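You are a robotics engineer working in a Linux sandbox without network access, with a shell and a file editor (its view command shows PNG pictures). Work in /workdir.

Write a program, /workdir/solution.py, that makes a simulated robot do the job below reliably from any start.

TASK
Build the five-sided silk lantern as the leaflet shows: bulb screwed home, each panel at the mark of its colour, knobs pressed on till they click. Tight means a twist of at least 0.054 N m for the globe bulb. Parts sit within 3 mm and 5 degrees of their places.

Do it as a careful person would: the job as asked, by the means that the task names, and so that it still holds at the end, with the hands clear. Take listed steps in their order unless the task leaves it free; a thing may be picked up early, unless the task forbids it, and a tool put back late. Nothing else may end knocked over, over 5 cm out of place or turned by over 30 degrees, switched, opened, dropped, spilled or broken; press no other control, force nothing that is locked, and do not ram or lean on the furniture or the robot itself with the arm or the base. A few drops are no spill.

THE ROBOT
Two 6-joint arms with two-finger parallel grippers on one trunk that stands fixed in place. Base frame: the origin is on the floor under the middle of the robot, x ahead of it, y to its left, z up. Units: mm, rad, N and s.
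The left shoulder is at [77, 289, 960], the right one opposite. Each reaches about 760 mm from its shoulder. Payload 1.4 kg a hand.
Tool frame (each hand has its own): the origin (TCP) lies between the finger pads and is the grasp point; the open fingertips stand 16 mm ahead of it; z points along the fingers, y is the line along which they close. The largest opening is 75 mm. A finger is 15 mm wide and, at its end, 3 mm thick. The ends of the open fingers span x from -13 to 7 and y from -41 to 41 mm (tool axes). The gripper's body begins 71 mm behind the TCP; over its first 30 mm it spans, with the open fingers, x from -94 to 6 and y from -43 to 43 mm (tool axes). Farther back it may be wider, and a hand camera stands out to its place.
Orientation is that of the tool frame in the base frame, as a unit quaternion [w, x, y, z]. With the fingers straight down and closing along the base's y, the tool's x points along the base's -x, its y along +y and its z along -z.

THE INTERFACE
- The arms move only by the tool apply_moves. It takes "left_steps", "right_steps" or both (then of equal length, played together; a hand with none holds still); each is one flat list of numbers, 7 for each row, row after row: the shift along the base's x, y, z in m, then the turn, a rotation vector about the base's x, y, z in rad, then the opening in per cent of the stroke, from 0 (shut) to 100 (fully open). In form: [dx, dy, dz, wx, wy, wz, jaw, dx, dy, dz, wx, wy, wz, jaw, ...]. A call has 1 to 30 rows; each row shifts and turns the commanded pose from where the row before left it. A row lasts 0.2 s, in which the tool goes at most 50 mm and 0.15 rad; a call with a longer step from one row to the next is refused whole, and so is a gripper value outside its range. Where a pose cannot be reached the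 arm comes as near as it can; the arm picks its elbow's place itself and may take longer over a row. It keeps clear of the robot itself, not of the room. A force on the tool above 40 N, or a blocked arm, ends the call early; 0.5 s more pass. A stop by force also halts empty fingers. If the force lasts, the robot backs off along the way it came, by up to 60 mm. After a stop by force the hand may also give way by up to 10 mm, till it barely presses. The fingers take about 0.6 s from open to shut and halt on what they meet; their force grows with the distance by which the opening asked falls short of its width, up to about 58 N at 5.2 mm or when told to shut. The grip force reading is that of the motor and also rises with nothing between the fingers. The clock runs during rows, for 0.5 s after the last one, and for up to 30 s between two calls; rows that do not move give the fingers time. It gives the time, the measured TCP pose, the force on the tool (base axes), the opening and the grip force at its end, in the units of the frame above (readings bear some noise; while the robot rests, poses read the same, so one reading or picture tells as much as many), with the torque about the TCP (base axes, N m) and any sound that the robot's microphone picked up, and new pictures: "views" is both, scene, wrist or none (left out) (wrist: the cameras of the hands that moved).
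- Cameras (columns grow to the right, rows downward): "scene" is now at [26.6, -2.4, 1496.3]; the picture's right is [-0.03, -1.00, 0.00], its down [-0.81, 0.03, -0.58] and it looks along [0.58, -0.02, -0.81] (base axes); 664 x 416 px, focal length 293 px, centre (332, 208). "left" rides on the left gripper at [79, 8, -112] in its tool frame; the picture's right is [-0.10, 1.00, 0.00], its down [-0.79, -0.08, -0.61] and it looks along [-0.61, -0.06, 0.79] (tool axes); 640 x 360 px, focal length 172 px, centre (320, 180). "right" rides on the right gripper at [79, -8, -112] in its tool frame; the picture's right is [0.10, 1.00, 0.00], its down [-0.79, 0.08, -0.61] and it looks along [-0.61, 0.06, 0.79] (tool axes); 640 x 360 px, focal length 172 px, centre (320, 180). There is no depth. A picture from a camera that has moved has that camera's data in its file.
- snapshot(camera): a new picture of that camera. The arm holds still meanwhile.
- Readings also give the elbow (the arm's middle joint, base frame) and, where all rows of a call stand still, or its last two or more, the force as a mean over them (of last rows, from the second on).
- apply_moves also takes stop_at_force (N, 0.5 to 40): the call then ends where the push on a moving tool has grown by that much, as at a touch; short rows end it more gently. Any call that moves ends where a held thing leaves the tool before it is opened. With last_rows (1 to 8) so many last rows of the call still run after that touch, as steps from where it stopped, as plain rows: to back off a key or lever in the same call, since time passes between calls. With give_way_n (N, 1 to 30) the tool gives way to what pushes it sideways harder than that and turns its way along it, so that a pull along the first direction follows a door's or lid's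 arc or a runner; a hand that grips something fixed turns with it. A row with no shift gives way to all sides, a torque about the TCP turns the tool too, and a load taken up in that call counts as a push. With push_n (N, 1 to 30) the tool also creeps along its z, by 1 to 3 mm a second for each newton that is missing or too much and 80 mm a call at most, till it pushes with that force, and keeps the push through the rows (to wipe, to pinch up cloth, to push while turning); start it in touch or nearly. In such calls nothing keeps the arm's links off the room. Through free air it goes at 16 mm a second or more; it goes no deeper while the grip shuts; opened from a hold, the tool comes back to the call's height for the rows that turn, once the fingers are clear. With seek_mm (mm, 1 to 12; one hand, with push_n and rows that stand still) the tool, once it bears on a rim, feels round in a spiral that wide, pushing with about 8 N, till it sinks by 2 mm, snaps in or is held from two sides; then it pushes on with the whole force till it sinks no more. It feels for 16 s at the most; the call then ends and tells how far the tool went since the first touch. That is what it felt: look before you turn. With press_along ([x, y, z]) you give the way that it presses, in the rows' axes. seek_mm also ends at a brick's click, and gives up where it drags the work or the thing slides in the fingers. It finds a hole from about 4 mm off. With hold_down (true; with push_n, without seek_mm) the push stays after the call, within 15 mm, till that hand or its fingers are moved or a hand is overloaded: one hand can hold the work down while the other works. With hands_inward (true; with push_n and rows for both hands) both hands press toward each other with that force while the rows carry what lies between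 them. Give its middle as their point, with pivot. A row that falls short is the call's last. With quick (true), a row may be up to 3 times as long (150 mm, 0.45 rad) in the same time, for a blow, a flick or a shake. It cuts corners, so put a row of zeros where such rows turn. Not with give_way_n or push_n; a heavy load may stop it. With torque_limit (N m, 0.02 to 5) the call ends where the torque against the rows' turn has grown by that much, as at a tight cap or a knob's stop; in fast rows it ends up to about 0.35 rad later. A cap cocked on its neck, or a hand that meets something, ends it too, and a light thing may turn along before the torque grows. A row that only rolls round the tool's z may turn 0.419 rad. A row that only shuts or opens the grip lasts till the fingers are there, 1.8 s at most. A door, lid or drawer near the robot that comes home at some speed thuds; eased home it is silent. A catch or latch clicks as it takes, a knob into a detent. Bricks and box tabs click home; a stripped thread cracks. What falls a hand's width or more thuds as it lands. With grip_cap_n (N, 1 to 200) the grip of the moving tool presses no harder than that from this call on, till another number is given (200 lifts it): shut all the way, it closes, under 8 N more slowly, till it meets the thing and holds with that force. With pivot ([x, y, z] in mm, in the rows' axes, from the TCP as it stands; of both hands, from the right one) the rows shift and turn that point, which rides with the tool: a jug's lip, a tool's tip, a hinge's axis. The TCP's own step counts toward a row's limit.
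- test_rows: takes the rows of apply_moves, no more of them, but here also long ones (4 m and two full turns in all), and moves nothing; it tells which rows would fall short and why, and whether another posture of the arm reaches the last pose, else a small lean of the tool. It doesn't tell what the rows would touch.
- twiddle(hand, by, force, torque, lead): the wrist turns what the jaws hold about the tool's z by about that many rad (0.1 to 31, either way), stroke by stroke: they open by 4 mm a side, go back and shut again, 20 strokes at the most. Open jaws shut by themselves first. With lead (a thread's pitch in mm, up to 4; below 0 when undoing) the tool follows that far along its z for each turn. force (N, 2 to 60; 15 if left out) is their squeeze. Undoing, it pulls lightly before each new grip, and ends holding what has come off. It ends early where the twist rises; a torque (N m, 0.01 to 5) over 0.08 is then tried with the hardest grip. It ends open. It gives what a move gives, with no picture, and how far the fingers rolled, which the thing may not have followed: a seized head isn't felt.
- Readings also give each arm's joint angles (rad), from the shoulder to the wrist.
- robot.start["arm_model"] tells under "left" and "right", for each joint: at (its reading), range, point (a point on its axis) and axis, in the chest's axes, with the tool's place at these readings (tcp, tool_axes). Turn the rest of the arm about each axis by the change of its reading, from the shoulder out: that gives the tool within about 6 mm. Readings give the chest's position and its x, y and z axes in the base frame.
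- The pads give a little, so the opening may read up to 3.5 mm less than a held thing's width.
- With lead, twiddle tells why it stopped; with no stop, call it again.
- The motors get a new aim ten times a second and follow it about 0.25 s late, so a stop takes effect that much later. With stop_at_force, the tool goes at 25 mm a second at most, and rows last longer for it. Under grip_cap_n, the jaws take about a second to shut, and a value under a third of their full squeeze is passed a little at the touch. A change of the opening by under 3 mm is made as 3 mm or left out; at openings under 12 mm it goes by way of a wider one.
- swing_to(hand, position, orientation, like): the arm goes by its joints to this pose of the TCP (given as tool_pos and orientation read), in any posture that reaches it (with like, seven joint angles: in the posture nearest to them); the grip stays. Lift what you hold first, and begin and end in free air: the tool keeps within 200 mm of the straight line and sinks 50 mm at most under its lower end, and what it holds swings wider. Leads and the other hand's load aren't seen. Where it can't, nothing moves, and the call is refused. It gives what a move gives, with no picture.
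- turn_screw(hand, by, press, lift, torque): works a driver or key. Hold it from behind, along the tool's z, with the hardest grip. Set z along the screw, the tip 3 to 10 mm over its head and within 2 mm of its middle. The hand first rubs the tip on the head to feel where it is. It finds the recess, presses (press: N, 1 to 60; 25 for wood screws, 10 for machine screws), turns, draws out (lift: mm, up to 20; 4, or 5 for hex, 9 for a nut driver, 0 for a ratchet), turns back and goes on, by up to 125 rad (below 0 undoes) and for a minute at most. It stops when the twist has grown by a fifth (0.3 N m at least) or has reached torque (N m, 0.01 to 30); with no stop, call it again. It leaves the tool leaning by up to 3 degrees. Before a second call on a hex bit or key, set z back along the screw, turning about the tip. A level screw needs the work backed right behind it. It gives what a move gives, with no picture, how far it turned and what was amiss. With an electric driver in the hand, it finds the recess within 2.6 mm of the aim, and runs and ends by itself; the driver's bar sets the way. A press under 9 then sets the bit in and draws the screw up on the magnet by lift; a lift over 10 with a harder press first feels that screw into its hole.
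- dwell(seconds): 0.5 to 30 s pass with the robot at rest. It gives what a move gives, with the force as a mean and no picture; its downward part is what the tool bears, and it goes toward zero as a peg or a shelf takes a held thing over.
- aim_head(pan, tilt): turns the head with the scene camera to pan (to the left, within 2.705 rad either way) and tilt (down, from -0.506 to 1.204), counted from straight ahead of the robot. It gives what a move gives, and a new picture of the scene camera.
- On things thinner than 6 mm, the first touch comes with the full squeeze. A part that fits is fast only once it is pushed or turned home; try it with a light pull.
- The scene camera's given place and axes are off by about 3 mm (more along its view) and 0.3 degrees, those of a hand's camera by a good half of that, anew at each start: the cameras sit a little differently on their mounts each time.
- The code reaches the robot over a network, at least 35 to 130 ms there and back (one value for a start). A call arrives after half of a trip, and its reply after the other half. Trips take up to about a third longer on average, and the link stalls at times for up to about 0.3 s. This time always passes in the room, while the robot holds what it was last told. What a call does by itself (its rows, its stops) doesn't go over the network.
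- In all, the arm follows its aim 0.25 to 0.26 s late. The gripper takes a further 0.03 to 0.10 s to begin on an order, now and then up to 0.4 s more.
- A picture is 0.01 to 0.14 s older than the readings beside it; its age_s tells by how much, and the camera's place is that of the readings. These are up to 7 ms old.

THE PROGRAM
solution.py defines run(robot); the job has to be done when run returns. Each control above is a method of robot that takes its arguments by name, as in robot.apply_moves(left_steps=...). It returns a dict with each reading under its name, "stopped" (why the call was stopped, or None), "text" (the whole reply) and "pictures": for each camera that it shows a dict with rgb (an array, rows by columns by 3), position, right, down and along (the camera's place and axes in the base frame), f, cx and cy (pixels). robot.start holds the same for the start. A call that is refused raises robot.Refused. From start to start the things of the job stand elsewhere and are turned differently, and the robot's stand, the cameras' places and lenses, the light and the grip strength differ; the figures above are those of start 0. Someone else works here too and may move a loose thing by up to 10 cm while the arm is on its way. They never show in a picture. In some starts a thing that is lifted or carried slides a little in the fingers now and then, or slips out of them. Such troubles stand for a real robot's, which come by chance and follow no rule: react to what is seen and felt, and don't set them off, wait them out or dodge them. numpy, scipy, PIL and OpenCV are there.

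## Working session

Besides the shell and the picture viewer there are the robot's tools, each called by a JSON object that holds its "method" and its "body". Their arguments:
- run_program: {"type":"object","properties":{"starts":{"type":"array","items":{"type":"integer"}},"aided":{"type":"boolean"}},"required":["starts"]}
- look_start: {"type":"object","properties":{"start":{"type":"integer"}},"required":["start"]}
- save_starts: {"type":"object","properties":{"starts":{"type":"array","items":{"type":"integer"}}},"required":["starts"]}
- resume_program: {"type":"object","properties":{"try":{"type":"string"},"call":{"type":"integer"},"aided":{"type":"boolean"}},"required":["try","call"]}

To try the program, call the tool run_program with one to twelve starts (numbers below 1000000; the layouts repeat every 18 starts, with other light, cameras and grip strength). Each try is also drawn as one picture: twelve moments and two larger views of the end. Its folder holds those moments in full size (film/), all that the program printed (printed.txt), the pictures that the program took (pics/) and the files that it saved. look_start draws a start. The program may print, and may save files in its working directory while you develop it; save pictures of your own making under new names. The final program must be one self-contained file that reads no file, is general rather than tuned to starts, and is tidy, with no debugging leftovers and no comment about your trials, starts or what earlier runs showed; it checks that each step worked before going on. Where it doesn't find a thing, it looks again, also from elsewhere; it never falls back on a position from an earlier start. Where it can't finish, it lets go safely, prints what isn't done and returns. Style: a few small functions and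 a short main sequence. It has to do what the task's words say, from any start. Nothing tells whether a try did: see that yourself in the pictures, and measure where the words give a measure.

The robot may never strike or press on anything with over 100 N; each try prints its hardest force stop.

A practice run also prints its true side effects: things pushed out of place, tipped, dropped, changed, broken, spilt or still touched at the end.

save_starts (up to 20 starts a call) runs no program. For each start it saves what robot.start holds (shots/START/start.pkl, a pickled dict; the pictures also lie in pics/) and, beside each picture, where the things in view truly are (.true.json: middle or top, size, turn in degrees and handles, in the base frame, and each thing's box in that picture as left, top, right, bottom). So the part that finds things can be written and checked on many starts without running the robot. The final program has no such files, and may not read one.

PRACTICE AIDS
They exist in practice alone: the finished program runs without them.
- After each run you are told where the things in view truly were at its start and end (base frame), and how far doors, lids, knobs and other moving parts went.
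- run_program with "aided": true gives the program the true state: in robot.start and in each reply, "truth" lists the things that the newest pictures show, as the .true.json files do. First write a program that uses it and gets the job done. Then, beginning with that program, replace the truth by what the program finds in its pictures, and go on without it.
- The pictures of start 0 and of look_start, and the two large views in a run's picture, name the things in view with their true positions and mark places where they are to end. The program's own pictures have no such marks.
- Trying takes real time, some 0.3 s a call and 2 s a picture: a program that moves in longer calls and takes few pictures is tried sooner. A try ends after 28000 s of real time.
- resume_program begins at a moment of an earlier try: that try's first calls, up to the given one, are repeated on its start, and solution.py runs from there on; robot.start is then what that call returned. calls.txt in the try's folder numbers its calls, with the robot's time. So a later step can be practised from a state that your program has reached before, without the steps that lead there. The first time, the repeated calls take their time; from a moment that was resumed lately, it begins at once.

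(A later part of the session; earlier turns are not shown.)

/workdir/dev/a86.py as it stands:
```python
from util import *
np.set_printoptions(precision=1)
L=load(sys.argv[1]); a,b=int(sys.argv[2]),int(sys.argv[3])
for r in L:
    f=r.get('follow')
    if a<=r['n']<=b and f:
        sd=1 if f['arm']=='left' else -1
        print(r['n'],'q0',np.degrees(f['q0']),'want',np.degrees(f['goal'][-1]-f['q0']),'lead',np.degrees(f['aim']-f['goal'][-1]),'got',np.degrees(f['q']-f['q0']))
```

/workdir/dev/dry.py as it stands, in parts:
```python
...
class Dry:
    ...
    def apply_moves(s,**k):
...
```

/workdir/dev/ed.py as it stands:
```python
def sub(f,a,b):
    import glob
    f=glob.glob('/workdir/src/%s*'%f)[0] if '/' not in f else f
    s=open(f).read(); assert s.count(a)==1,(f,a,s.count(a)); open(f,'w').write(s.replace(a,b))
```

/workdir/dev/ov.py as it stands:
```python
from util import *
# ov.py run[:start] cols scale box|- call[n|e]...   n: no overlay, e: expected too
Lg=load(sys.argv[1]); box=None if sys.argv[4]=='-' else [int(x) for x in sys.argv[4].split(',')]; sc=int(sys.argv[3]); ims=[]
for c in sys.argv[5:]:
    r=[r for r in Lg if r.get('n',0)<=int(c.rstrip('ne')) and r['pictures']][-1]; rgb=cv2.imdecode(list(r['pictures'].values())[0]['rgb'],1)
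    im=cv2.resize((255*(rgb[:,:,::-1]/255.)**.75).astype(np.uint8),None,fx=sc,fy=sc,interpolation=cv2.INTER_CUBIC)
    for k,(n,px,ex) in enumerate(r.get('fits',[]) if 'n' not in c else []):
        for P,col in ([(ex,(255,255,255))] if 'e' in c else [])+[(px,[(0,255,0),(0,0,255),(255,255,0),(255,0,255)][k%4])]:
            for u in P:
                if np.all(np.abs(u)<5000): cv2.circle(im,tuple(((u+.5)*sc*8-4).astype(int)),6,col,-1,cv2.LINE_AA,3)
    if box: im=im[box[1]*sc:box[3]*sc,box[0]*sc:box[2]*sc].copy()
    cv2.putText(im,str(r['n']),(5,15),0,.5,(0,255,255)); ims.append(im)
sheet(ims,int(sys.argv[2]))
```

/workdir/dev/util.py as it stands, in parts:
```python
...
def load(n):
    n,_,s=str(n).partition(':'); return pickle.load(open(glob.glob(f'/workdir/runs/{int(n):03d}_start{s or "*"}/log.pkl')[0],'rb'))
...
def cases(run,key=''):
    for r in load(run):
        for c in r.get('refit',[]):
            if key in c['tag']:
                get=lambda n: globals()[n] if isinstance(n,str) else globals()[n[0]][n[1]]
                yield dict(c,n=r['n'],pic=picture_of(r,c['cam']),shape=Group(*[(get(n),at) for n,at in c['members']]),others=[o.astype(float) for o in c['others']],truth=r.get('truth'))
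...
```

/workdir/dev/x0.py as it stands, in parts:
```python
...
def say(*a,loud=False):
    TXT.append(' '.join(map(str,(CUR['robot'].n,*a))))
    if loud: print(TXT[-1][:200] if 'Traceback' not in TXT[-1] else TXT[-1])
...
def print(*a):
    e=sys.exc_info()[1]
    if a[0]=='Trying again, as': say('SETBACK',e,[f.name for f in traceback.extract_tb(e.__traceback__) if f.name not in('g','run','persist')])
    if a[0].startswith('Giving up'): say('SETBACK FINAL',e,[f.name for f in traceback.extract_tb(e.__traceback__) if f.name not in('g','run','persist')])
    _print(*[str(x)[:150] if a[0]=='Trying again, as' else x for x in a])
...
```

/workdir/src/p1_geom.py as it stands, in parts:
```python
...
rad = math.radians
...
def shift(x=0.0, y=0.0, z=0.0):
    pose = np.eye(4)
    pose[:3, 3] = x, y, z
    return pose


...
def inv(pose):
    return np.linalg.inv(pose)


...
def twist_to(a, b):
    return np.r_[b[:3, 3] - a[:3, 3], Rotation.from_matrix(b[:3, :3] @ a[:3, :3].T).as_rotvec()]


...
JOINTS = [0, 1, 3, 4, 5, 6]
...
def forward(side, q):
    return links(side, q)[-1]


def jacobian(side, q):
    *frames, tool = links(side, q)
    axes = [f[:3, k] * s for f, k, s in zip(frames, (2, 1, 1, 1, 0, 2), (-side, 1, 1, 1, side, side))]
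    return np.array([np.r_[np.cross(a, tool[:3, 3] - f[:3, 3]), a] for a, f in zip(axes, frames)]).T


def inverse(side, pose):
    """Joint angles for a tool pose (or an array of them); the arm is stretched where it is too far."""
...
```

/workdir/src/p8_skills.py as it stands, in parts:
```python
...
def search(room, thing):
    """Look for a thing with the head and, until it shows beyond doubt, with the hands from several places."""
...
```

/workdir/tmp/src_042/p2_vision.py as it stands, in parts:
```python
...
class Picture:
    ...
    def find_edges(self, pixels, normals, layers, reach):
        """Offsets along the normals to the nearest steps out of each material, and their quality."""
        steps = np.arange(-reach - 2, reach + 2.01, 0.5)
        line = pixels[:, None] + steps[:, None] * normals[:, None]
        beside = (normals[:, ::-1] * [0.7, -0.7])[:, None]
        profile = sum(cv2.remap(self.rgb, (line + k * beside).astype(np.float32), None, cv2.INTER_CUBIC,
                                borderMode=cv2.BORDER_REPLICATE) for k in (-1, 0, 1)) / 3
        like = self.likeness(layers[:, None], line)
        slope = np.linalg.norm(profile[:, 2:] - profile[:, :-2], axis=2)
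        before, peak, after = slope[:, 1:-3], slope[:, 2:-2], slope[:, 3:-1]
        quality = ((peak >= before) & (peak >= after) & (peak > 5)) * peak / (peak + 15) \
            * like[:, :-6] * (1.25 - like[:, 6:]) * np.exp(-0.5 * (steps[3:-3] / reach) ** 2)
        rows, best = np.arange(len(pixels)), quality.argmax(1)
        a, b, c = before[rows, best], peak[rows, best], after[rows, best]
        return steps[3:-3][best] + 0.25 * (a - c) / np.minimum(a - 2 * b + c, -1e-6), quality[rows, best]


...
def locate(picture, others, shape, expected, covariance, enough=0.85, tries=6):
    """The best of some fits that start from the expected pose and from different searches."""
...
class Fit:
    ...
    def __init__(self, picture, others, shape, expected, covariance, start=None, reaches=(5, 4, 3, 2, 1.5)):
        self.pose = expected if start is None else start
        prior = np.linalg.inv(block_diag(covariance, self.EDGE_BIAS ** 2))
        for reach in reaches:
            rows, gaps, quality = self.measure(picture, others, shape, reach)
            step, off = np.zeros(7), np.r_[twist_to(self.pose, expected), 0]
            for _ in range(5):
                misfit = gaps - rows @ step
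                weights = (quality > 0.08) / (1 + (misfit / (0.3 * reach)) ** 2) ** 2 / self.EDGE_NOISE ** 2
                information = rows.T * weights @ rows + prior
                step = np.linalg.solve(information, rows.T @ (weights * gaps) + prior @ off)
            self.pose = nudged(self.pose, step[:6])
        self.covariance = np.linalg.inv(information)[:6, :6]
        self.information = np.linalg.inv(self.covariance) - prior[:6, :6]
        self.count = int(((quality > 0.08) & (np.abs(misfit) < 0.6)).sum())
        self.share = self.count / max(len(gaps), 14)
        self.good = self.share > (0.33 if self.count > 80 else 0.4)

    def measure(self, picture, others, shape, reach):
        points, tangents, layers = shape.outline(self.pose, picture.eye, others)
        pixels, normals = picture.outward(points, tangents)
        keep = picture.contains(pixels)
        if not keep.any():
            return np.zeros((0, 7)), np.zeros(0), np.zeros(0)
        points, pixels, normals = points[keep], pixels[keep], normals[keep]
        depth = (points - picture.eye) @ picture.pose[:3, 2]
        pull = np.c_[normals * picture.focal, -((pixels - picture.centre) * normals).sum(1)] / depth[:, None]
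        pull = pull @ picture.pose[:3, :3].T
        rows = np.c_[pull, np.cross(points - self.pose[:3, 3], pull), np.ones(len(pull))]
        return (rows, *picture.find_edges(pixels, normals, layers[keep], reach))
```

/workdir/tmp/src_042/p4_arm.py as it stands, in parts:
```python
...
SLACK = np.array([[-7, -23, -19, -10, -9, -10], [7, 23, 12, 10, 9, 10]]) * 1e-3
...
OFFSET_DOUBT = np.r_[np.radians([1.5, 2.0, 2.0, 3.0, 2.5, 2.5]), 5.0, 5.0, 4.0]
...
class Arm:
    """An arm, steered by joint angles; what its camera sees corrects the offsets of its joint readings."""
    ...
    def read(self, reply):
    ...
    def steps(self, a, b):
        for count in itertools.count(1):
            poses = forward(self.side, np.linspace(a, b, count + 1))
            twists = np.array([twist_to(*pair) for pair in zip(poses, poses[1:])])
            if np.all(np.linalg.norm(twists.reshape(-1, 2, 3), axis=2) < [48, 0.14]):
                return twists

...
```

```bash
cd /workdir/dev; python a86.py 45:4 448 464; cat > a87.py <<'E'
from util import *
np.set_printoptions(precision=2)
L=load(sys.argv[1]); a,b=int(sys.argv[2]),int(sys.argv[3])
for r in L:
    f=r.get('follow')
    if a<=r['n']<=b and f:
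        n=f['arm']; sd=1 if n=='left' else -1
        q=np.array(r[n+'_joint angles']); P=forward(sd,q[JOINTS]); w,x,y,z=r[n+'_orientation']; R=shift(*r[n+'_tool_pos']); R[:3,:3]=Rotation.from_quat([x,y,z,w]).as_matrix()
        print(r['n'],'J2b %.3f'%q[2],'err',twist_to(P,R)*[1,1,1,57.3,57.3,57.3],'ik-q',np.degrees(inverse(sd,R)-q[JOINTS]),'aim-pos',forward(sd,f['aim'])[:3,3]-R[:3,3],r[n+'_wrist_force'])
E
python a87.py 45:4 448 464; python -c "
from util import *
L=load('45:4')
print([r['text'] for r in L if r['n']==458][0])"
```

```text
448 q0 [ 17.8   7.3 145.4 -24.5  83.6  -8.1] want [ -0.  -15.3 -12.9  28.2  -0.   -0. ] lead [-0.5 -1.2 -1.   0.5  0.  -0.5] got [ -0.1 -16.1 -13.3  28.9  -0.1  -0.1]
449 q0 [ 17.7  -8.7 132.1   4.4  83.5  -8.2] want [ 34.8  50.8 -85.1  64.9  53.1  71.9] lead [ 0.4  1.2 -1.   0.5  0.5  0.5] got [ 35.7  53.2 -88.6  67.1  52.9  72.7]
451 q0 [ 53.4  44.5  43.5  71.5 136.4  64.5] want [-1.3  0.   0.   0.5  0.6 -0.3] lead [-0.5 -1.3  0.9  0.4  0.7 -0.4] got [-1.3 -0.1 -2.1  2.4  0.3 -0.1]
452 q0 [ 52.2  44.4  41.4  73.9 136.7  64.4] want [-0.1  0.   0.  -0.7  0.1 -0.3] lead [-0.5 -1.2  0.9 -0.7  0.7 -0.6] got [ 0.  -0.  -1.6  0.6  0.1 -0.1]
453 q0 [ 52.2  44.4  39.9  74.6 136.8  64.3] want [ 0.7  3.4  2.2 -6.3  0.4  0.8] lead [ 0.2  1.   0.9 -0.7  0.7  0.3] got [ 0.8  4.8 -0.7 -3.7 -0.   1.3]
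455 q0 [ 52.9  49.3  39.2  70.8 136.8  65.6] want [ 0.2  0.   0.  -0.7  0.3 -0.5] lead [ 0.2 -0.4  0.9 -0.7  0.7 -0.4] got [ 0.3  0.6 -2.5  0.6  0.1 -0.1]
456 q0 [ 53.2  49.9  36.7  71.4 136.9  65.5] want [ 0.   0.   0.   0.3  0.4 -0.3] lead [ 0.2 -1.   0.9  0.4  0.7 -0.7] got [ 0.  -0.1 -1.4  1.9  0.1 -0.1]
457 q0 [ 53.2  49.8  35.3  73.3 137.   65.4] want [-0.1  0.   0.  -0.6  0.2 -0.2] lead [-0.2 -0.9  0.9 -0.7  0.7 -0.7] got [ 0.  -0.  -0.6  0.3  0.1 -0.2]
458 q0 [ 53.2  49.8  34.7  73.6 137.1  65.2] want [-0.   0.   0.  -0.4  0.1 -0. ] lead [-0.3 -0.9  0.9 -0.7  0.7 -0.7] got [ 0.  -0.1 -2.2  0.9  0.  -0.1]
459 q0 [ 53.2  49.7  32.5  74.4 137.1  65.1] want [0.  0.  0.  0.2 0.2 0.1] lead [-0.3 -0.8  0.9  0.3  0.7  0.3] got [ 0.  -0.  -2.6  2.5  0.2  0.4]
460 q0 [ 53.2  49.7  29.9  76.9 137.3  65.5] want [-0.   0.   0.  -0.5 -0.  -0.3] lead [-0.3 -0.8  0.9 -0.7  0.7 -0.3] got [ 0.   1.1 -4.3  2.   0.1  0.1]
461 q0 [ 53.2  50.8  25.6  78.9 137.4  65.6] want [ 0.1  0.   0.   0.3  0.1 -0.3] lead [ 0.2 -1.7  0.9  0.4  0.5 -0.7] got [ 0.1  1.4 -7.4  4.9 -0.  -0.1]
464 q0 [ 53.5  62.5  17.9  85.7 141.8  64.6] want [ -0.3 -16.9  37.7 -28.8  -4.5   0.5] lead [-0.2 -1.2  0.9 -0.7 -0.7  0.5] got [  0.  -18.5  35.1 -26.7  -1.6   0.3]
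448 J2b 0.000 err [ 0.13  0.09  0.23 -0.09 -0.12  0.02] ik-q [ 0.06 -0.03  0.01 -0.06  0.11 -0.07] aim-pos [ 4.13 -1.68  6.99] [-0.6, -0.7, -0.8]
449 J2b 0.000 err [-0.26  0.34 -0.14 -0.    0.09  0.18] ik-q [ 0.02 -0.06  0.12 -0.14 -0.12 -0.18] aim-pos [ 4.33 -6.91  0.01] [-0.9, -2.3, -0.7]
451 J2b 0.000 err [ 0.53  0.09  0.02  0.05 -0.01 -0.02] ik-q [-0.05  0.11 -0.2   0.03 -0.03 -0.03] aim-pos [ 2.27 -7.18 -2.51] [-1.0, -2.0, -1.5]
452 J2b 0.000 err [ 0.04  0.1  -0.19 -0.02 -0.06  0.03] ik-q [ 0.02 -0.07  0.2  -0.18  0.05 -0.04] aim-pos [ 4.37 -4.94  0.24] [-0.9, -1.8, -1.7]
453 J2b 0.000 err [-0.4   0.29 -0.08 -0.04  0.02 -0.02] ik-q [ 0.06  0.12 -0.22  0.21  0.03  0.1 ] aim-pos [  2.39  -0.34 -11.62] [0.3, -0.7, -0.1]
455 J2b 0.000 err [-0.48  0.35  0.24 -0.02 -0.01  0.12] ik-q [ 0.07 -0.1   0.13 -0.09 -0.   -0.09] aim-pos [ 0.28 -3.06 -5.53] [1.7, 1.3, 0.1]
456 J2b 0.000 err [ 0.1  -0.36 -0.14 -0.05 -0.03 -0.1 ] ik-q [-0.01  0.02  0.    0.06  0.08  0.09] aim-pos [ 0.2  -3.65 -1.41] [-0.7, -2.2, -0.9]
457 J2b 0.000 err [ 0.18  0.23 -0.65  0.05  0.08  0.06] ik-q [-0.03  0.    0.12 -0.16 -0.12 -0.07] aim-pos [ 4.04 -2.82  2.77] [-1.3, -1.3, -0.3]
458 J2b 0.000 err [-0.09  0.07 -0.62 -0.02  0.04 -0.13] ik-q [ 0.02  0.24 -0.33  0.29  0.04  0.22] aim-pos [ 3.55 -4.41 -5.86] [-2.2, -3.1, -1.3]
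459 J2b 0.000 err [-0.02 -0.11  0.1  -0.08 -0.09 -0.08] ik-q [ 0.04  0.08 -0.13  0.12  0.16  0.08] aim-pos [ 2.95 -4.23 -8.1 ] [-1.6, -2.4, -0.7]
460 J2b 0.000 err [-0.09 -0.01  0.15 -0.01 -0.05  0.04] ik-q [ 0.02 -0.24  0.45 -0.28  0.04 -0.06] aim-pos [ 3.19 -3.96 -5.47] [-1.5, -2.3, -1.2]
461 J2b 0.000 err [ 0.12  0.16 -0.09  0.04 -0.04  0.01] ik-q [ 0.   -0.28  0.6  -0.38  0.   -0.02] aim-pos [ 0.16 -2.49 -8.75] [-0.6, -1.0, -0.8]
464 J2b 0.000 err [-0.01 -0.51  0.24 -0.04  0.11 -0.08] ik-q [-0.05  0.08 -0.25  0.34 -0.05  0.09] aim-pos [ -3.55   4.78 -25.44] [0.3, 1.0, 7.8]
time: 783.0
left_tool_pos: [226.0, 467.0, 986.6]
left_orientation: [-0.019, 0.0, 1.0, -0.012]
left_wrist_force: [0.9, 0.8, -0.4]
left_wrist_torque: [0.0, -0.03, 0.0]
left_opening: 54.2
left_grip_force: 0.0
left_joint angles: [-0.668, 0.026, 0.0, 1.78, 1.381, 1.576, -0.668]
left_elbow: [81.0, 317.1, 1224.1]
right_tool_pos: [449.5, 64.1, 1017.6]
right_orientation: [0.431, 0.174, 0.884, -0.041]
right_wrist_force: [-2.2, -3.1, -1.3]
right_wrist_torque: [0.07, -0.01, 0.01]
right_opening: 3.1
right_grip_force: 50.9
right_joint angles: [0.93, 0.866, 0.0, 0.567, 1.299, 2.393, 1.136]
right_elbow: [192.0, -123.0, 1130.9]
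right joints allow a turn about the tool's z of: [0.873, -0.175]
chest position: [-0.1, -0.0, 960.0]
chest axes: [[1.0, 0.0, 0.0], [0.0, 1.0, 0.0], [0.0, 0.0, 1.0]]
head pan, tilt: [-0.002, 1.0]
```

```bash
cd /workdir/dev; cat > a88.py <<'E'
# regress the offset between the robot's commanded pose and my aim, in windows
from util import *
np.set_printoptions(precision=1)
def rows(L,name):
    sd=1 if name=='left' else -1; out=[]
    for r in L:
        f=r.get('follow')
        if r['call']=='swing_to' and r['kw']['hand']==name: out.append(('swing',r['n']))
        if not f or f['arm']!=name or f['push'] or r.get('stopped') or abs(f['force'][2])>3: continue
        g=np.r_[[f['q0']],f['goal']]; d=np.diff(g,axis=0); last=np.zeros(6)
        for s in d:
            last=np.where(np.abs(s)>3e-4,np.where(np.sign(s)==np.sign(last),last+s,s),last)
        Ji=np.linalg.inv(jacobian(sd,f['q']))
        for j in range(6):
            if abs(last[j])>0.05: out.append((r['n'],j,np.sign(last[j]),(f['aim']-f['q'])[j],Ji[j]))
    return out
for run in sys.argv[1:]:
  L=load(run)
  for name in('right','left'):
    R=rows(L,name); print(run,name,'swings',[x[1] for x in R if x[0]=='swing']); R=[x for x in R if x[0]!='swing']
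    n=np.array([x[0] for x in R]); y=np.array([x[3]-SLACK[int(x[2]>0),x[1]]*0.9 for x in R]); A=np.array([-x[4] for x in R]); w=np.array([1/SLACK[1,x[1]] for x in R])
    for a in range(0,n.max(),130):
        k=(n>=a)&(n<a+130)
        if k.sum()<25: continue
        M=A[k]*w[k,None]*[1,1,1,1e-3,1e-3,1e-3]; e=np.linalg.lstsq(M,y[k]*w[k],None)[0]; res=y[k]*w[k]-M@e
        print('  ',a,k.sum(),e,'sd',np.sqrt(np.diag(np.linalg.inv(M.T@M)))*res.std(),'res %.2f'%res.std())
E
python a88.py 45:4 45:0 45:15
```

```text
45:4 right swings [3]
   0 85 [-0.5  0.9  0.6  1.1 -2.2  3.5] sd [0.7 0.8 0.9 2.2 2.8 1.8] res 0.69
   130 83 [-1.8  2.2  0.3 -1.8  3.3  5.2] sd [0.7 0.8 2.  3.2 4.2 2.1] res 0.84
   260 78 [-1.5  0.8  0.6 -3.3  3.8 -2. ] sd [0.7 0.9 1.6 3.4 3.9 2.9] res 0.78
   390 71 [-2.8  3.8  1.6  3.6  6.9  2.1] sd [0.7 0.8 0.8 2.8 2.5 2.3] res 0.71
45:4 left swings [1]
   0 64 [-1.1 -0.5 -1.1  2.3  4.7  1.1] sd [0.7 0.6 0.8 1.4 2.8 2.3] res 0.70
45:0 right swings [3]
   0 79 [-0.8  1.  -1.2  1.4  8.3  4.3] sd [0.7 0.7 0.9 1.9 2.9 2.2] res 0.69
   130 121 [-0.2  0.9  0.2  2.3  5.8  1. ] sd [0.6 0.6 1.6 2.1 3.4 1.5] res 0.68
   260 91 [ 0.7  0.5  0.7 -2.9  2.6  0. ] sd [0.6 0.7 1.2 2.2 3.1 1.8] res 0.69
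   390 109 [-0.2  3.6 -1.3 -1.2  8.4  5.8] sd [0.5 0.6 0.8 1.8 2.6 1.7] res 0.64
   520 31 [ 1.2  3.4  2.4 -3.2 -0.9  0.5] sd [0.7 0.9 1.1 2.9 3.5 3.1] res 0.56
   650 43 [-0.1  2.8 -1.3 -3.7  4.   2.1] sd [0.8 1.  1.3 2.9 3.9 3.1] res 0.62
45:0 left swings [1]
   0 48 [-0.7 -0.7  1.3  0.3  0.6  1.5] sd [0.6 0.6 0.7 1.7 2.4 1.6] res 0.53
   520 68 [-2.4 -1.6 -1.1  3.1  4.9 -8.6] sd [0.6 0.5 0.6 1.7 2.  2.1] res 0.48
   650 33 [-0.8 -0.2 -0.6  0.1  2.8  1.5] sd [0.9 0.8 0.9 2.5 2.8 3.3] res 0.56
45:15 right swings [3]
   0 115 [-0.3 -0.9 -0.7 -0.7  3.3  3. ] sd [0.6 0.6 0.8 2.5 3.3 1.6] res 0.67
   130 90 [ 0.6 -1.3 -3.1  0.9  3.8 -2.2] sd [0.7 0.8 1.3 2.7 4.1 2.2] res 0.70
   260 84 [-0.5 -0.8 -3.4  0.6  5.2 -2.5] sd [0.5 0.6 0.8 2.6 2.9 2.5] res 0.59
   390 94 [-1.  -1.  -4.5  0.2 10.4 -1.3] sd [0.6 0.6 0.7 1.9 3.2 2.7] res 0.65
   650 48 [ 0.8 -2.1 -4.1  0.4 -0.1  2.8] sd [0.7 0.5 0.8 2.3 3.1 1.9] res 0.63
45:15 left swings [1]
   0 53 [-0.1 -0.6  0.1 -0.6  1.3  2.3] sd [0.6 0.5 0.6 1.5 2.3 1.8] res 0.53
   520 77 [-1.3 -1.1  0.6 -1.1  2.1 -1.6] sd [0.9 0.7 0.8 2.3 3.8 3. ] res 0.77
```

```bash
cd /workdir; cp -r src tmp/src_045; cp solution.py tmp/solution_045.py; cat > solution.py <<'E'
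import numpy as np
def run(robot):
    def show(tag,r): print(tag,r['right_tool_pos'],r['right_joint angles'],r['left_tool_pos'],r['left_joint angles'])
    r=robot.apply_moves(right_steps=[0.01,0.01,-0.01,0,0,0,100]*2+[0,0,0,0,0,0,100]*3,left_steps=[0,0,0,0,0,0.03,100]*2+[0,0,0,0,0,0,100]*3); show('a',r)
    for k in range(25):
        r=robot.apply_moves(right_steps=[0.00004,0.00014,-0.00006,0,0,0,100]*30,left_steps=[0,0,0,0,0,0.00034,100]*30)
        if k%12==0: show(k,r)
    print(r['text'][-300:])
    for k in range(40):
        r=robot.apply_moves(right_steps=[0.00044,0.00064,-0.00036,0,0,0,100],left_steps=[0,0,0,0,0,0.0024,100])
    show('b',r)
E
```

```text
(no output)
```

{"method": "run_program", "body": {"starts": [1], "aided": true}}

```text
start 1: the program ran to its end; ended at 202 s after 66 calls; force stops 0; side effects: none; picture: runs/046_start1/film.png
truly, at the start (base frame, mm): lantern base middle [378.0, -112.0, 770.0], turned 84.0 degrees; grooved post middle [456.0, -280.0, 816.0], turned 172.0 degrees; blue silk panel middle [306.0, -347.0, 801.0], turned 12.0 degrees; grooved post middle [449.0, -324.0, 816.0], turned 172.0 degrees; red silk panel middle [322.0, -422.0, 801.0], turned 12.0 degrees; grooved post middle [442.0, -369.0, 816.0], turned 172.0 degrees; yellow silk panel middle [299.0, -316.0, 801.0], turned 12.0 degrees; grooved post middle [436.0, -413.0, 816.0], turned 172.0 degrees; green silk panel middle [314.0, -387.0, 801.0], turned 12.0 degrees; grooved post middle [429.0, -458.0, 816.0], turned 172.0 degrees; purple silk panel middle [329.0, -453.0, 801.0], turned 12.0 degrees; five-sided crown ring middle [386.0, 137.0, 745.0], turned -102.0 degrees; globe bulb middle [391.0, 316.0, 756.0], turned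 115.0 degrees; brass ball knob middle [189.0, -122.0, 750.0], turned -76.0 degrees; brass ball knob middle [241.0, 152.0, 750.0], turned -52.0 degrees; brass ball knob middle [236.0, 61.0, 750.0], turned -118.0 degrees
truly, at the end (base frame, mm): lantern base middle [378.0, -112.0, 770.0], turned 84.0 degrees; grooved post middle [456.0, -280.0, 816.0], turned 172.0 degrees; blue silk panel middle [306.0, -347.0, 801.0], turned 12.0 degrees; grooved post middle [449.0, -324.0, 816.0], turned 172.0 degrees; red silk panel middle [322.0, -422.0, 801.0], turned 12.0 degrees; grooved post middle [442.0, -369.0, 816.0], turned 172.0 degrees; yellow silk panel middle [299.0, -316.0, 801.0], turned 12.0 degrees; grooved post middle [436.0, -413.0, 816.0], turned 172.0 degrees; green silk panel middle [314.0, -387.0, 801.0], turned 12.0 degrees; grooved post middle [429.0, -458.0, 816.0], turned 172.0 degrees; purple silk panel middle [329.0, -453.0, 801.0], turned 12.0 degrees; five-sided crown ring middle [386.0, 137.0, 745.0], turned -102.0 degrees; globe bulb middle [391.0, 316.0, 756.0], turned 115.0 degrees; brass ball knob middle [189.0, -122.0, 750.0], turned -76.0 degrees; brass ball knob middle [241.0, 152.0, 750.0], turned -52.0 degrees; brass ball knob middle [236.0, 61.0, 750.0], turned -118.0 degrees
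a [345.0, -199.8, 946.5] [0.297, 0.295, 0.0, 1.621, 1.241, 1.571, 0.284] [270.4, 34.3, 969.0] [0.806, 0.36, 0.0, 1.442, 1.333, 1.576, 0.841]
0 [347.9, -195.1, 945.8] [0.307, 0.3, 0.0, 1.614, 1.23, 1.569, 0.295] [270.1, 34.3, 968.6] [0.806, 0.358, 0.0, 1.443, 1.333, 1.576, 0.852]
12 [353.0, -157.6, 914.8] [0.4, 0.368, 0.0, 1.644, 1.114, 1.569, 0.387] [269.8, 35.0, 965.5] [0.796, 0.351, 0.0, 1.47, 1.33, 1.574, 0.965]
24 [352.1, -122.2, 878.6] [0.487, 0.461, 0.0, 1.66, 1.009, 1.567, 0.475] [270.0, 35.1, 964.4] [0.789, 0.335, 0.0, 1.496, 1.321, 1.576, 1.082]
75]
right_elbow: [182.0, -236.1, 1196.1]
left joints allow a turn about the tool's z of: [3.316, -0.873]
right joints allow a turn about the tool's z of: [1.571, -1.047]
chest position: [-0.1, -0.0, 959.9]
chest axes: [[1.0, 0.0, 0.0], [0.0, 1.0, 0.0], [0.0, 0.0, 1.0]]
head pan, tilt: [-0.159, 1.11]
b [362.3, -101.4, 858.7] [0.52, 0.574, 0.0, 1.573, 1.002, 1.567, 0.508] [269.4, 34.8, 964.5] [0.785, 0.318, 0.0, 1.517, 1.316, 1.576, 1.176]
```

```bash
cd /workdir; cat > solution.py <<'E'
import numpy as np
def run(robot):
    def show(tag,r): print(tag,[round(r[s+'_joint angles'][6]-r[s+'_joint angles'][0],3) for s in('right','left')])
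    r=robot.apply_moves(right_steps=[0,0,0,0,0,-0.03,100]*2+[0,0,0,0,0,0,100]*3,left_steps=[0,0,0,0,0,0.03,100]*2+[0,0,0,0,0,0,100]*3); show('a',r)
    for w1,w2 in((0.00004,0.00014),(0.00007,0.00024)):
      for k in range(30):
        r=robot.apply_moves(right_steps=[0,0,0,0,0,-w1,100]*30,left_steps=[0,0,0,0,0,w2,100]*30)
      show((w1*900,w2*900),r)
E
```

```text
(no output)
```

{"method": "run_program", "body": {"starts": [1], "aided": true}}

```text
start 1: the program ran to its end; ended at 401 s after 61 calls; force stops 0; side effects: none; picture: runs/047_start1/film.png
truly, at the start (base frame, mm): lantern base middle [378.0, -112.0, 770.0], turned 84.0 degrees; grooved post middle [456.0, -280.0, 816.0], turned 172.0 degrees; blue silk panel middle [306.0, -347.0, 801.0], turned 12.0 degrees; grooved post middle [449.0, -324.0, 816.0], turned 172.0 degrees; red silk panel middle [322.0, -422.0, 801.0], turned 12.0 degrees; grooved post middle [442.0, -369.0, 816.0], turned 172.0 degrees; yellow silk panel middle [299.0, -316.0, 801.0], turned 12.0 degrees; grooved post middle [436.0, -413.0, 816.0], turned 172.0 degrees; green silk panel middle [314.0, -387.0, 801.0], turned 12.0 degrees; grooved post middle [429.0, -458.0, 816.0], turned 172.0 degrees; purple silk panel middle [329.0, -453.0, 801.0], turned 12.0 degrees; five-sided crown ring middle [386.0, 137.0, 745.0], turned -102.0 degrees; globe bulb middle [391.0, 316.0, 756.0], turned 115.0 degrees; brass ball knob middle [189.0, -122.0, 750.0], turned -76.0 degrees; brass ball knob middle [241.0, 152.0, 750.0], turned -52.0 degrees; brass ball knob middle [236.0, 61.0, 750.0], turned -118.0 degrees
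truly, at the end (base frame, mm): lantern base middle [378.0, -112.0, 770.0], turned 84.0 degrees; grooved post middle [456.0, -280.0, 816.0], turned 172.0 degrees; blue silk panel middle [306.0, -347.0, 801.0], turned 12.0 degrees; grooved post middle [449.0, -324.0, 816.0], turned 172.0 degrees; red silk panel middle [322.0, -422.0, 801.0], turned 12.0 degrees; grooved post middle [442.0, -369.0, 816.0], turned 172.0 degrees; yellow silk panel middle [299.0, -316.0, 801.0], turned 12.0 degrees; grooved post middle [436.0, -413.0, 816.0], turned 172.0 degrees; green silk panel middle [314.0, -387.0, 801.0], turned 12.0 degrees; grooved post middle [429.0, -458.0, 816.0], turned 172.0 degrees; purple silk panel middle [329.0, -453.0, 801.0], turned 12.0 degrees; five-sided crown ring middle [386.0, 137.0, 745.0], turned -102.0 degrees; globe bulb middle [391.0, 316.0, 756.0], turned 115.0 degrees; brass ball knob middle [189.0, -122.0, 750.0], turned -76.0 degrees; brass ball knob middle [241.0, 152.0, 750.0], turned -52.0 degrees; brass ball knob middle [236.0, 61.0, 750.0], turned -118.0 degrees
a [0.04, 0.035]
(0.036000000000000004, 0.126) [0.049, 0.194]
(0.063, 0.216) [0.054, 0.347]
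```

```bash
cd /workdir/dev
cat > t.py <<'E'
from ed import sub
sub('p4','''        rows = [[*twist * [1e-3, 1e-3, 1e-3, 1, 1, 1], self.jaw / STROKE * 100]
                for a, b in zip(aims, aims[1:]) for twist in self.steps(a, b)]
''','''        twists = self.rounded(np.vstack([self.steps(a, b) for a, b in zip(aims, aims[1:])]))
        rows = np.c_[twists * [1e-3, 1e-3, 1e-3, 1, 1, 1], np.full(len(twists), self.jaw / STROKE * 100)]
''')
sub('p4','''    def anchor(self):''','''    def rounded(self, twists):
        """The robot rounds each row; carry what that loses on to the next one, or the commanded pose would wander."""
        exact = np.cumsum([self.owed, *twists], 0)
        sent = (exact / GRAIN).round() * GRAIN
        self.owed = exact[-1] - sent[-1]
        return np.diff(sent, axis=0)

    def anchor(self):''')
sub('p4','''STROKE = 75.0
''','''GRAIN = np.repeat([0.1, rad(0.01)], 3)
STROKE = 75.0
''')
sub('p4','''self.offsets, self.drift = np.zeros(9), OFFSET_DOUBT ** 2''','''self.offsets, self.drift, self.owed = np.zeros(9), OFFSET_DOUBT ** 2, np.zeros(6)''')
E
python t.py; python ov.py 45:13 2 1 - 482 488 482n 488n
```

```text
(no output)
```

View /workdir/tmp/a.png

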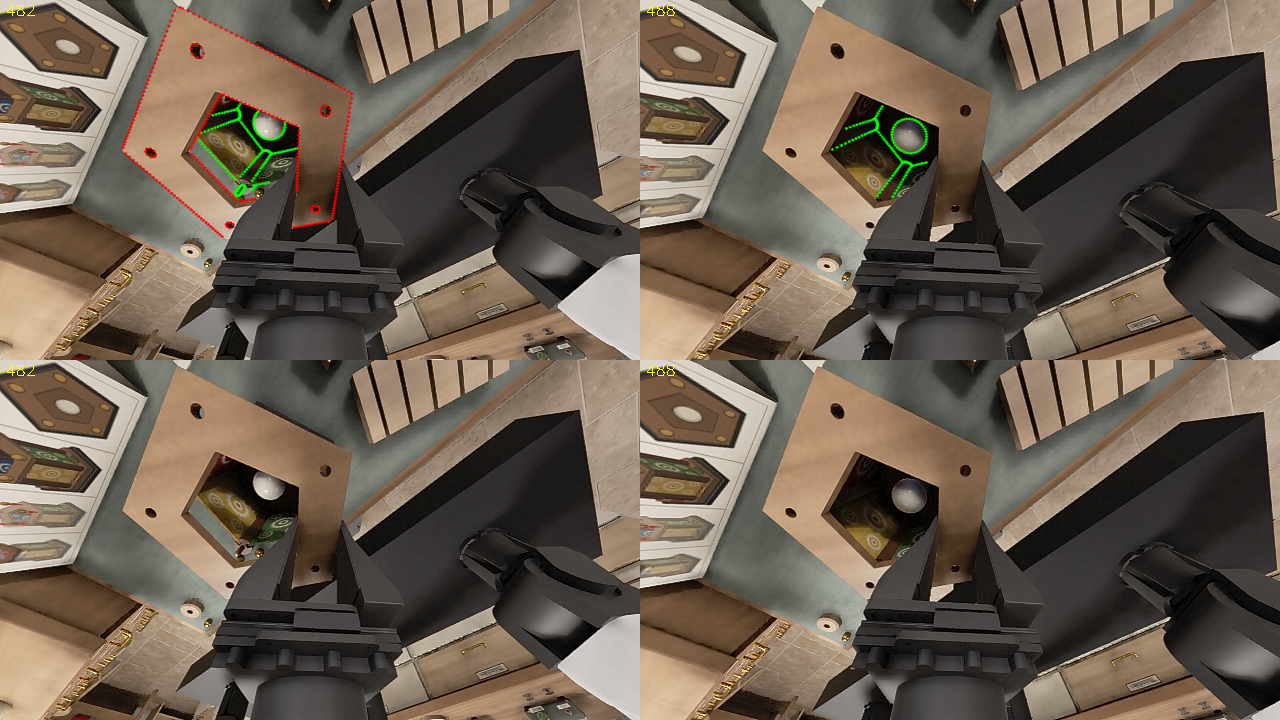

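```bash
cd /workdir/dev; cat > t.py <<'E'
from ed import sub
sub('p2','''"""Offsets along the normals to the nearest steps out of each material, and their quality."""''','''"""Offsets along the normals to the nearest steps out of each material, their quality, and how well they are lit."""''')
sub('p2','''        return steps[3:-3][best] + 0.25 * (a - c) / np.minimum(a - 2 * b + c, -1e-6), quality[rows, best]
''','''        offsets = steps[3:-3][best] + 0.25 * (a - c) / np.minimum(a - 2 * b + c, -1e-6)
        return offsets, quality[rows, best], np.interp(profile.max((1, 2)), (25, 50), (0.15, 1))
''')
sub('p2','rows, gaps, quality = self.measure(','rows, gaps, quality, light = self.measure(')
sub('p2','''        self.count = int(((quality > 0.08) & (np.abs(misfit) < 0.6)).sum())
        self.share = self.count / max(len(gaps), 14)
''','''        agree = (quality > 0.08) & (np.abs(misfit) < 0.6)
        self.count, self.share = agree.sum(), agree.sum() / max(np.maximum(light, agree).sum(), 14)
''')
sub('p2','return np.zeros((0, 7)), np.zeros(0), np.zeros(0)','return np.zeros((0, 7)), *np.zeros((3, 0))')
E
python t.py; cat > a89.py <<'E'
from util import *
import re
for run in sys.argv[1:]:
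    n,_,s=run.partition(':'); T=open(glob.glob(f'/workdir/runs/{int(n):03d}_start{s}/say.txt')[0]).read()
    m=re.search(r'^(\d+) TAKE ring',T,re.M)
    if not m: continue
    a=int(m.group(1)); m=re.search(r'^(\d+) TAKE knob',T,re.M); b=int(m.group(1)) if m else 9999; out=[]
    for c in cases(run,'see base'):
        if a<c['n']<b and len(out)<6:
            f=locate(c['pic'],c['others'],c['shape'],c['E'],c['cov']); out.append('%d/%.2f>%.2f(%.1f)'%(f.count,c['share'],f.share,np.linalg.norm(twist_to(f.pose,c['pose'])[:3])))
    print(run,*out,flush=True)
E
export OMP_NUM_THREADS=1; python a89.py 45:13 45:17 45:0 45:15 45:16 45:14 45:1 & python a89.py 42:5 42:8 42:11 42:12 40:2 40:6 40:7 40:9 40:10; wait
```

```text
42:5 171/0.57>0.61(0.0) 107/0.47>0.54(0.0) 113/0.45>0.52(0.0) 397/0.61>0.63(0.0)
45:13 89/0.44>0.65(0.0) 46/0.30>0.60(0.1) 83/0.43>0.67(0.0) 50/0.33>0.66(0.0) 96/0.51>0.72(0.0) 40/0.26>0.51(0.0)
42:8 232/0.69>0.74(0.0) 183/0.62>0.72(0.0) 484/0.74>0.79(0.0)
45:17 128/0.55>0.70(0.0) 37/0.24>0.52(0.0) 86/0.46>0.65(0.0) 33/0.22>0.46(0.0) 80/0.40>0.57(0.0) 33/0.22>0.46(0.0)
42:11 172/0.60>0.66(0.0) 132/0.65>0.71(0.0) 143/0.63>0.69(0.0) 443/0.73>0.73(0.0)
45:0 222/0.84>0.84(0.0) 173/0.73>0.75(0.0) 509/0.77>0.77(0.0)
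42:12 187/0.64>0.72(0.1) 161/0.60>0.70(0.0) 403/0.69>0.76(0.0)
45:15 223/0.70>0.73(0.0) 198/0.69>0.74(0.0) 191/0.66>0.72(0.0) 470/0.73>0.75(0.0)
40:2 253/0.69>0.74(0.0) 172/0.60>0.71(0.0) 478/0.73>0.79(0.0)
40:6 200/0.62>0.65(0.0) 188/0.66>0.75(0.0) 182/0.69>0.77(0.0) 189/0.60>0.63(0.0) 182/0.64>0.71(0.0) 179/0.62>0.69(0.0)
45:16 191/0.83>0.83(0.0) 165/0.79>0.79(0.0) 164/0.73>0.73(0.0) 475/0.76>0.76(0.0)
40:7 264/0.70>0.74(0.0) 191/0.71>0.77(0.0) 464/0.72>0.74(0.0)
45:14 235/0.69>0.71(0.0) 169/0.60>0.64(0.0) 459/0.71>0.73(0.0)
40:9 227/0.73>0.75(0.0) 173/0.67>0.71(0.0) 455/0.72>0.72(0.0)
45:1 206/0.66>0.74(0.0) 135/0.60>0.78(0.0) 402/0.68>0.76(0.0)
40:10 187/0.75>0.75(0.0) 136/0.69>0.72(0.0) 153/0.74>0.76(0.0) 367/0.55>0.56(0.0) 466/0.75>0.76(0.0) 415/0.78>0.80(0.0)
```

```bash
cd /workdir/dev; cat > a90.py <<'E'
import glob,re
n=0
for f in sorted(glob.glob('/workdir/runs/0[3-9]*_start*/say.txt')):
    T=open(f).read().split('\n'); takes=[l for l in T if ' TAKE ' in l]; n+=len(takes)
    for k,l in enumerate(T):
        if 'left the tool' in l and 'SETBACK' not in l or 'SETBACK the' in l and 'slipped out' in l:
            prev=[x for x in T[:k] if ' TAKE ' in x]; sb=[x for x in T[k:k+3] if 'SETBACK' in x]
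            print(f.split('/')[3],len(prev),'of',len(takes),prev[-1][:40] if prev else '','|',l[:12],'|',sb[0][-70:] if sb else '')
print(n)
E
python a90.py
```

```text
032_start1 2 of 12 25 TAKE bulb left cost 0.7 lean 24 50 [3 | 131   [apply | ose is now the measured one ['screw_bulb', 'follow', 'follow', 'play']
036_start3 1 of 1 11 TAKE base right cost 0.0 lean 0 0 [33 | 32   [apply_ | ack_off', 'back_off', 'withdraw', 'glide', 'follow', 'follow', 'play']
038_start10 13 of 15 506 TAKE knob left cost 0.6 lean 10 10 [ | 517   [apply | _in', 'bring', 'put', 'withdraw', 'glide', 'follow', 'follow', 'play']
038_start10 14 of 15 519 TAKE knob left cost 0.6 lean 10 10 [ | 552   [apply |  ['set_knob', 'build_in', 'press', 'bear', 'follow', 'follow', 'play']
038_start10 15 of 15 555 TAKE knob right cost 0.5 lean 0 1 [3 | 593   [apply | persist', 'back_off', 'withdraw', 'glide', 'follow', 'follow', 'play']
040_start10 12 of 20 504 TAKE ring left cost 0.2 lean 10 10 [ | 518   [apply |  'bring', 'put', 'go', 'travel', 'travel', 'follow', 'follow', 'play']
042_start5 15 of 21 550 TAKE knob left cost 0.6 lean 10 10 [ | 566   [apply |  'bring', 'put', 'go', 'travel', 'travel', 'follow', 'follow', 'play']
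045_start14 16 of 19 629 TAKE knob right cost 0.6 lean 10 10  | 647   [apply |  'bring', 'put', 'go', 'travel', 'travel', 'follow', 'follow', 'play']
045_start16 7 of 20 294 TAKE post right cost 0.2 lean 20 20  | 305   [apply | _in', 'bring', 'put', 'withdraw', 'glide', 'follow', 'follow', 'play']
558
```

```bash
cd /workdir/dev; for s in 4 1 0 17; do grep -n "work place" -A16 ../runs/045_start$s/say.txt | cut -c1-130 | grep -v CHECK | head -15; done; cat a85.py
```

```text
27:14   work place [400.0 -12.0 740.0] [-79.1 -56.3 -0.1 0.0 -0.0 24.7] [0.7 1.5 0.4 0.4 0.5]
28-17     l see base 217/0.73 [2.7 0.4 3.1 -0.6 -0.2 -0.2] 
29-20     l see base 219/0.73 [-1.4 -2.1 -0.1 -0.2 0.0 -0.3] 
30-26     l see base 144/0.45 [6.1 -3.1 0.1 -2.4 0.9 -19.2] 
31-28     l see base 279/0.85 [-2.6 -0.9 -0.1 0.8 -0.1 -2.2] 
32-30     l see base 279/0.84 [-0.6 -0.4 -0.4 0.9 -0.0 -0.4] 
33-32     l see base 287/0.87 [-0.7 -0.5 -0.1 0.9 0.0 -0.2] 
34-34     l see base 280/0.85 [-0.6 -0.6 -0.3 0.8 0.1 0.4] 
35-38     l see base 283/0.83 [6.3 3.9 0.8 0.2 -0.8 0.3] 
36-38     l see base 287/0.84 [-0.1 -0.1 0.3 0.9 -0.5 -0.0] 
37-38    truth base [10.1 0.0 30.0] y-90 t0;
39-39   slid off by [23.5 15.5 0.0 0.1 -0.1 2.6] [1.5 1.8 0.4 0.4 0.8]
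40-41   spot bulb [499.0 384.6 745.8] 0.57
41-41     l see bulb 50/0.86 [3.2 0.6 -0.7 0.2 0.1 4.5] 
42-41   size_up [-8.2 -9.9 0.1 0.2 0.0 -7.7]
27:14   work place [424.0 -156.0 740.0] [37.0 -36.3 -0.3 0.0 0.0 -89.5] [0.4 0.4 1.0 1.3 1.0]
28-16     r see base 298/0.98 [4.6 1.6 4.8 0.6 -0.7 -0.6] 
29-18     r see base 299/0.99 [-0.7 1.7 0.0 0.1 -0.0 -0.1] 
30-23     r see base 268/0.98 [1.6 -0.2 -0.4 -0.4 -0.6 14.1] 
31-25     r see base 269/0.98 [2.0 1.3 -1.0 -0.7 -0.6 19.9] 
32-27     r see base 280/0.99 [1.0 0.8 -1.0 -0.7 -0.5 8.6] 
33-29     r see base 278/0.98 [-0.3 -0.3 -0.7 -0.6 -0.6 1.2] 
34-31     r see base 282/0.99 [-0.4 -0.1 -0.7 -0.6 -0.5 0.5] 
35-35     r see base 304/0.99 [-1.6 2.3 0.4 0.5 -0.1 0.4] 
36-35     r see base 304/0.99 [-0.1 0.0 -0.2 -0.0 -0.4 -0.0] 
37-35 SETBACK a side of the base is out of reach ['slide_base']
38:35   work place [400.0 -164.0 740.0] [-12.9 -24.2 -0.0 -0.0 -0.0 -1.7] [0.6 0.6 1.2 1.3 0.7]
39-37     r see base 285/0.93 [-2.0 -2.6 1.0 -0.2 0.2 -0.2] 
40-39     r see base 278/0.94 [0.7 -0.5 0.1 -0.1 0.0 0.1] 
41-44     r see base 242/0.87 [-1.6 -3.2 0.4 -0.4 0.1 -4.8] 
27:14   work place [432.0 -76.0 740.0] [-106.4 -34.0 -0.4 0.0 0.0 18.5] [0.9 inf 0.4 0.4 0.5]
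28-16     r see base 333/0.88 [3.6 2.4 3.8 0.3 -0.5 -0.6] 
29-19     r see base 345/0.92 [-0.5 2.3 -0.0 0.0 -0.0 0.1] 
30-24     r see base 158/0.49 [-0.5 6.0 -1.6 -2.0 0.8 -19.0] 
31-26     r see base 287/0.86 [0.8 -1.5 -0.5 -0.1 0.7 -0.8] 
32-28     r see base 277/0.83 [-0.5 0.2 -0.8 -0.3 0.8 -0.3] 
33-30     r see base 275/0.82 [-0.3 0.2 -0.9 -0.4 0.7 0.1] 
34-34     r see base 312/0.84 [0.5 1.5 -0.2 0.3 -0.1 0.0] 
35-34     r see base 312/0.84 [0.0 0.0 -0.9 -0.1 0.5 -0.0] 
36-34 SETBACK a side of the base is out of reach ['slide_base']
37:34   work place [432.0 -92.0 740.0] [-6.5 -20.8 -0.0 -0.0 -0.0 4.3] [2.3 1.7 0.6 0.6 0.9]
38-36     r see base 287/0.97 [0.4 -2.2 3.1 -0.2 -0.4 0.1] 
39-39     r see base 279/0.97 [0.2 -0.4 -0.1 -0.1 -0.1 -0.0] 
40-43     r see base 255/0.93 [-0.8 -2.1 0.2 -0.2 -0.1 0.1] 
41-45     r see base 231/0.84 [-0.4 -0.2 -0.2 -0.4 0.1 2.6] 
27:14   work place [432.0 -4.0 740.0] [-26.1 -20.8 -0.2 0.0 0.0 -32.9] [1.5 0.4 0.4 0.8 0.7]
28-17     l see base 314/0.90 [-0.7 -0.1 -0.2 0.0 -0.0 0.2] 
29-19     l see base 321/0.93 [-1.6 -1.4 -0.6 0.0 0.1 -0.3] 
30-27     l see base 281/0.87 [-2.3 0.2 3.2 -0.5 -0.1 1.8] 
31-29     l see base 274/0.84 [-0.9 -0.1 1.9 -0.3 0.2 0.5] 
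32-31     l see base 273/0.84 [-0.6 0.2 1.7 -0.2 0.4 -0.6] 
33-33     l see base 280/0.85 [-0.2 0.1 1.3 -0.2 0.4 -2.4] 
34-35     l see base 277/0.84 [0.2 0.2 1.2 -0.2 0.6 -3.6] 
35-39     l see base 308/0.87 [4.0 1.2 -0.6 0.0 -0.7 0.1] 
36-39     l see base 310/0.88 [0.0 0.0 0.4 -0.1 -0.1 0.0] 
37-39    truth base [10.1 0.0 30.0] y-90 t0;
39-40   slid off by [7.3 -1.7 0.0 -0.0 -0.1 -3.6] [1.5 0.4 0.4 0.8 0.6]
40-42   spot bulb [564.6 387.4 745.8] 0.55
41-42     l see bulb 47/0.81 [-4.8 1.0 -0.8 0.1 -0.0 2.9] 
42-42   size_up [-3.2 0.3 -0.0 0.1 -0.1 2.7]
from util import *
np.set_printoptions(precision=0)
L=load(sys.argv[1]); a,b=int(sys.argv[2]),int(sys.argv[3]); arm=sys.argv[4]; key=sys.argv[5]
for r in L:
    if a<=r['n']<=b:
        if r['call']=='snapshot':
            if key!='-': print(r['n'],'     ',*[(np.array(t['centre']),t['yaw'],t.get('tilt')) for t in r.get('truth',[]) if key in t['name']][-int(sys.argv[6]) if len(sys.argv)>6 else 0:])
        elif arm!='-' and arm+'_tool_pos' in r:
            f=r.get('follow'); print(r['n'],np.array(r[arm+'_tool_pos']),'aim',forward(1 if arm=='left' else -1,f['aim'])[:3,3] if f else '','F',np.array(r[arm+'_wrist_force']),'T %.2f'%r[arm+'_wrist_torque'][2],r[arm+'_opening'])
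```

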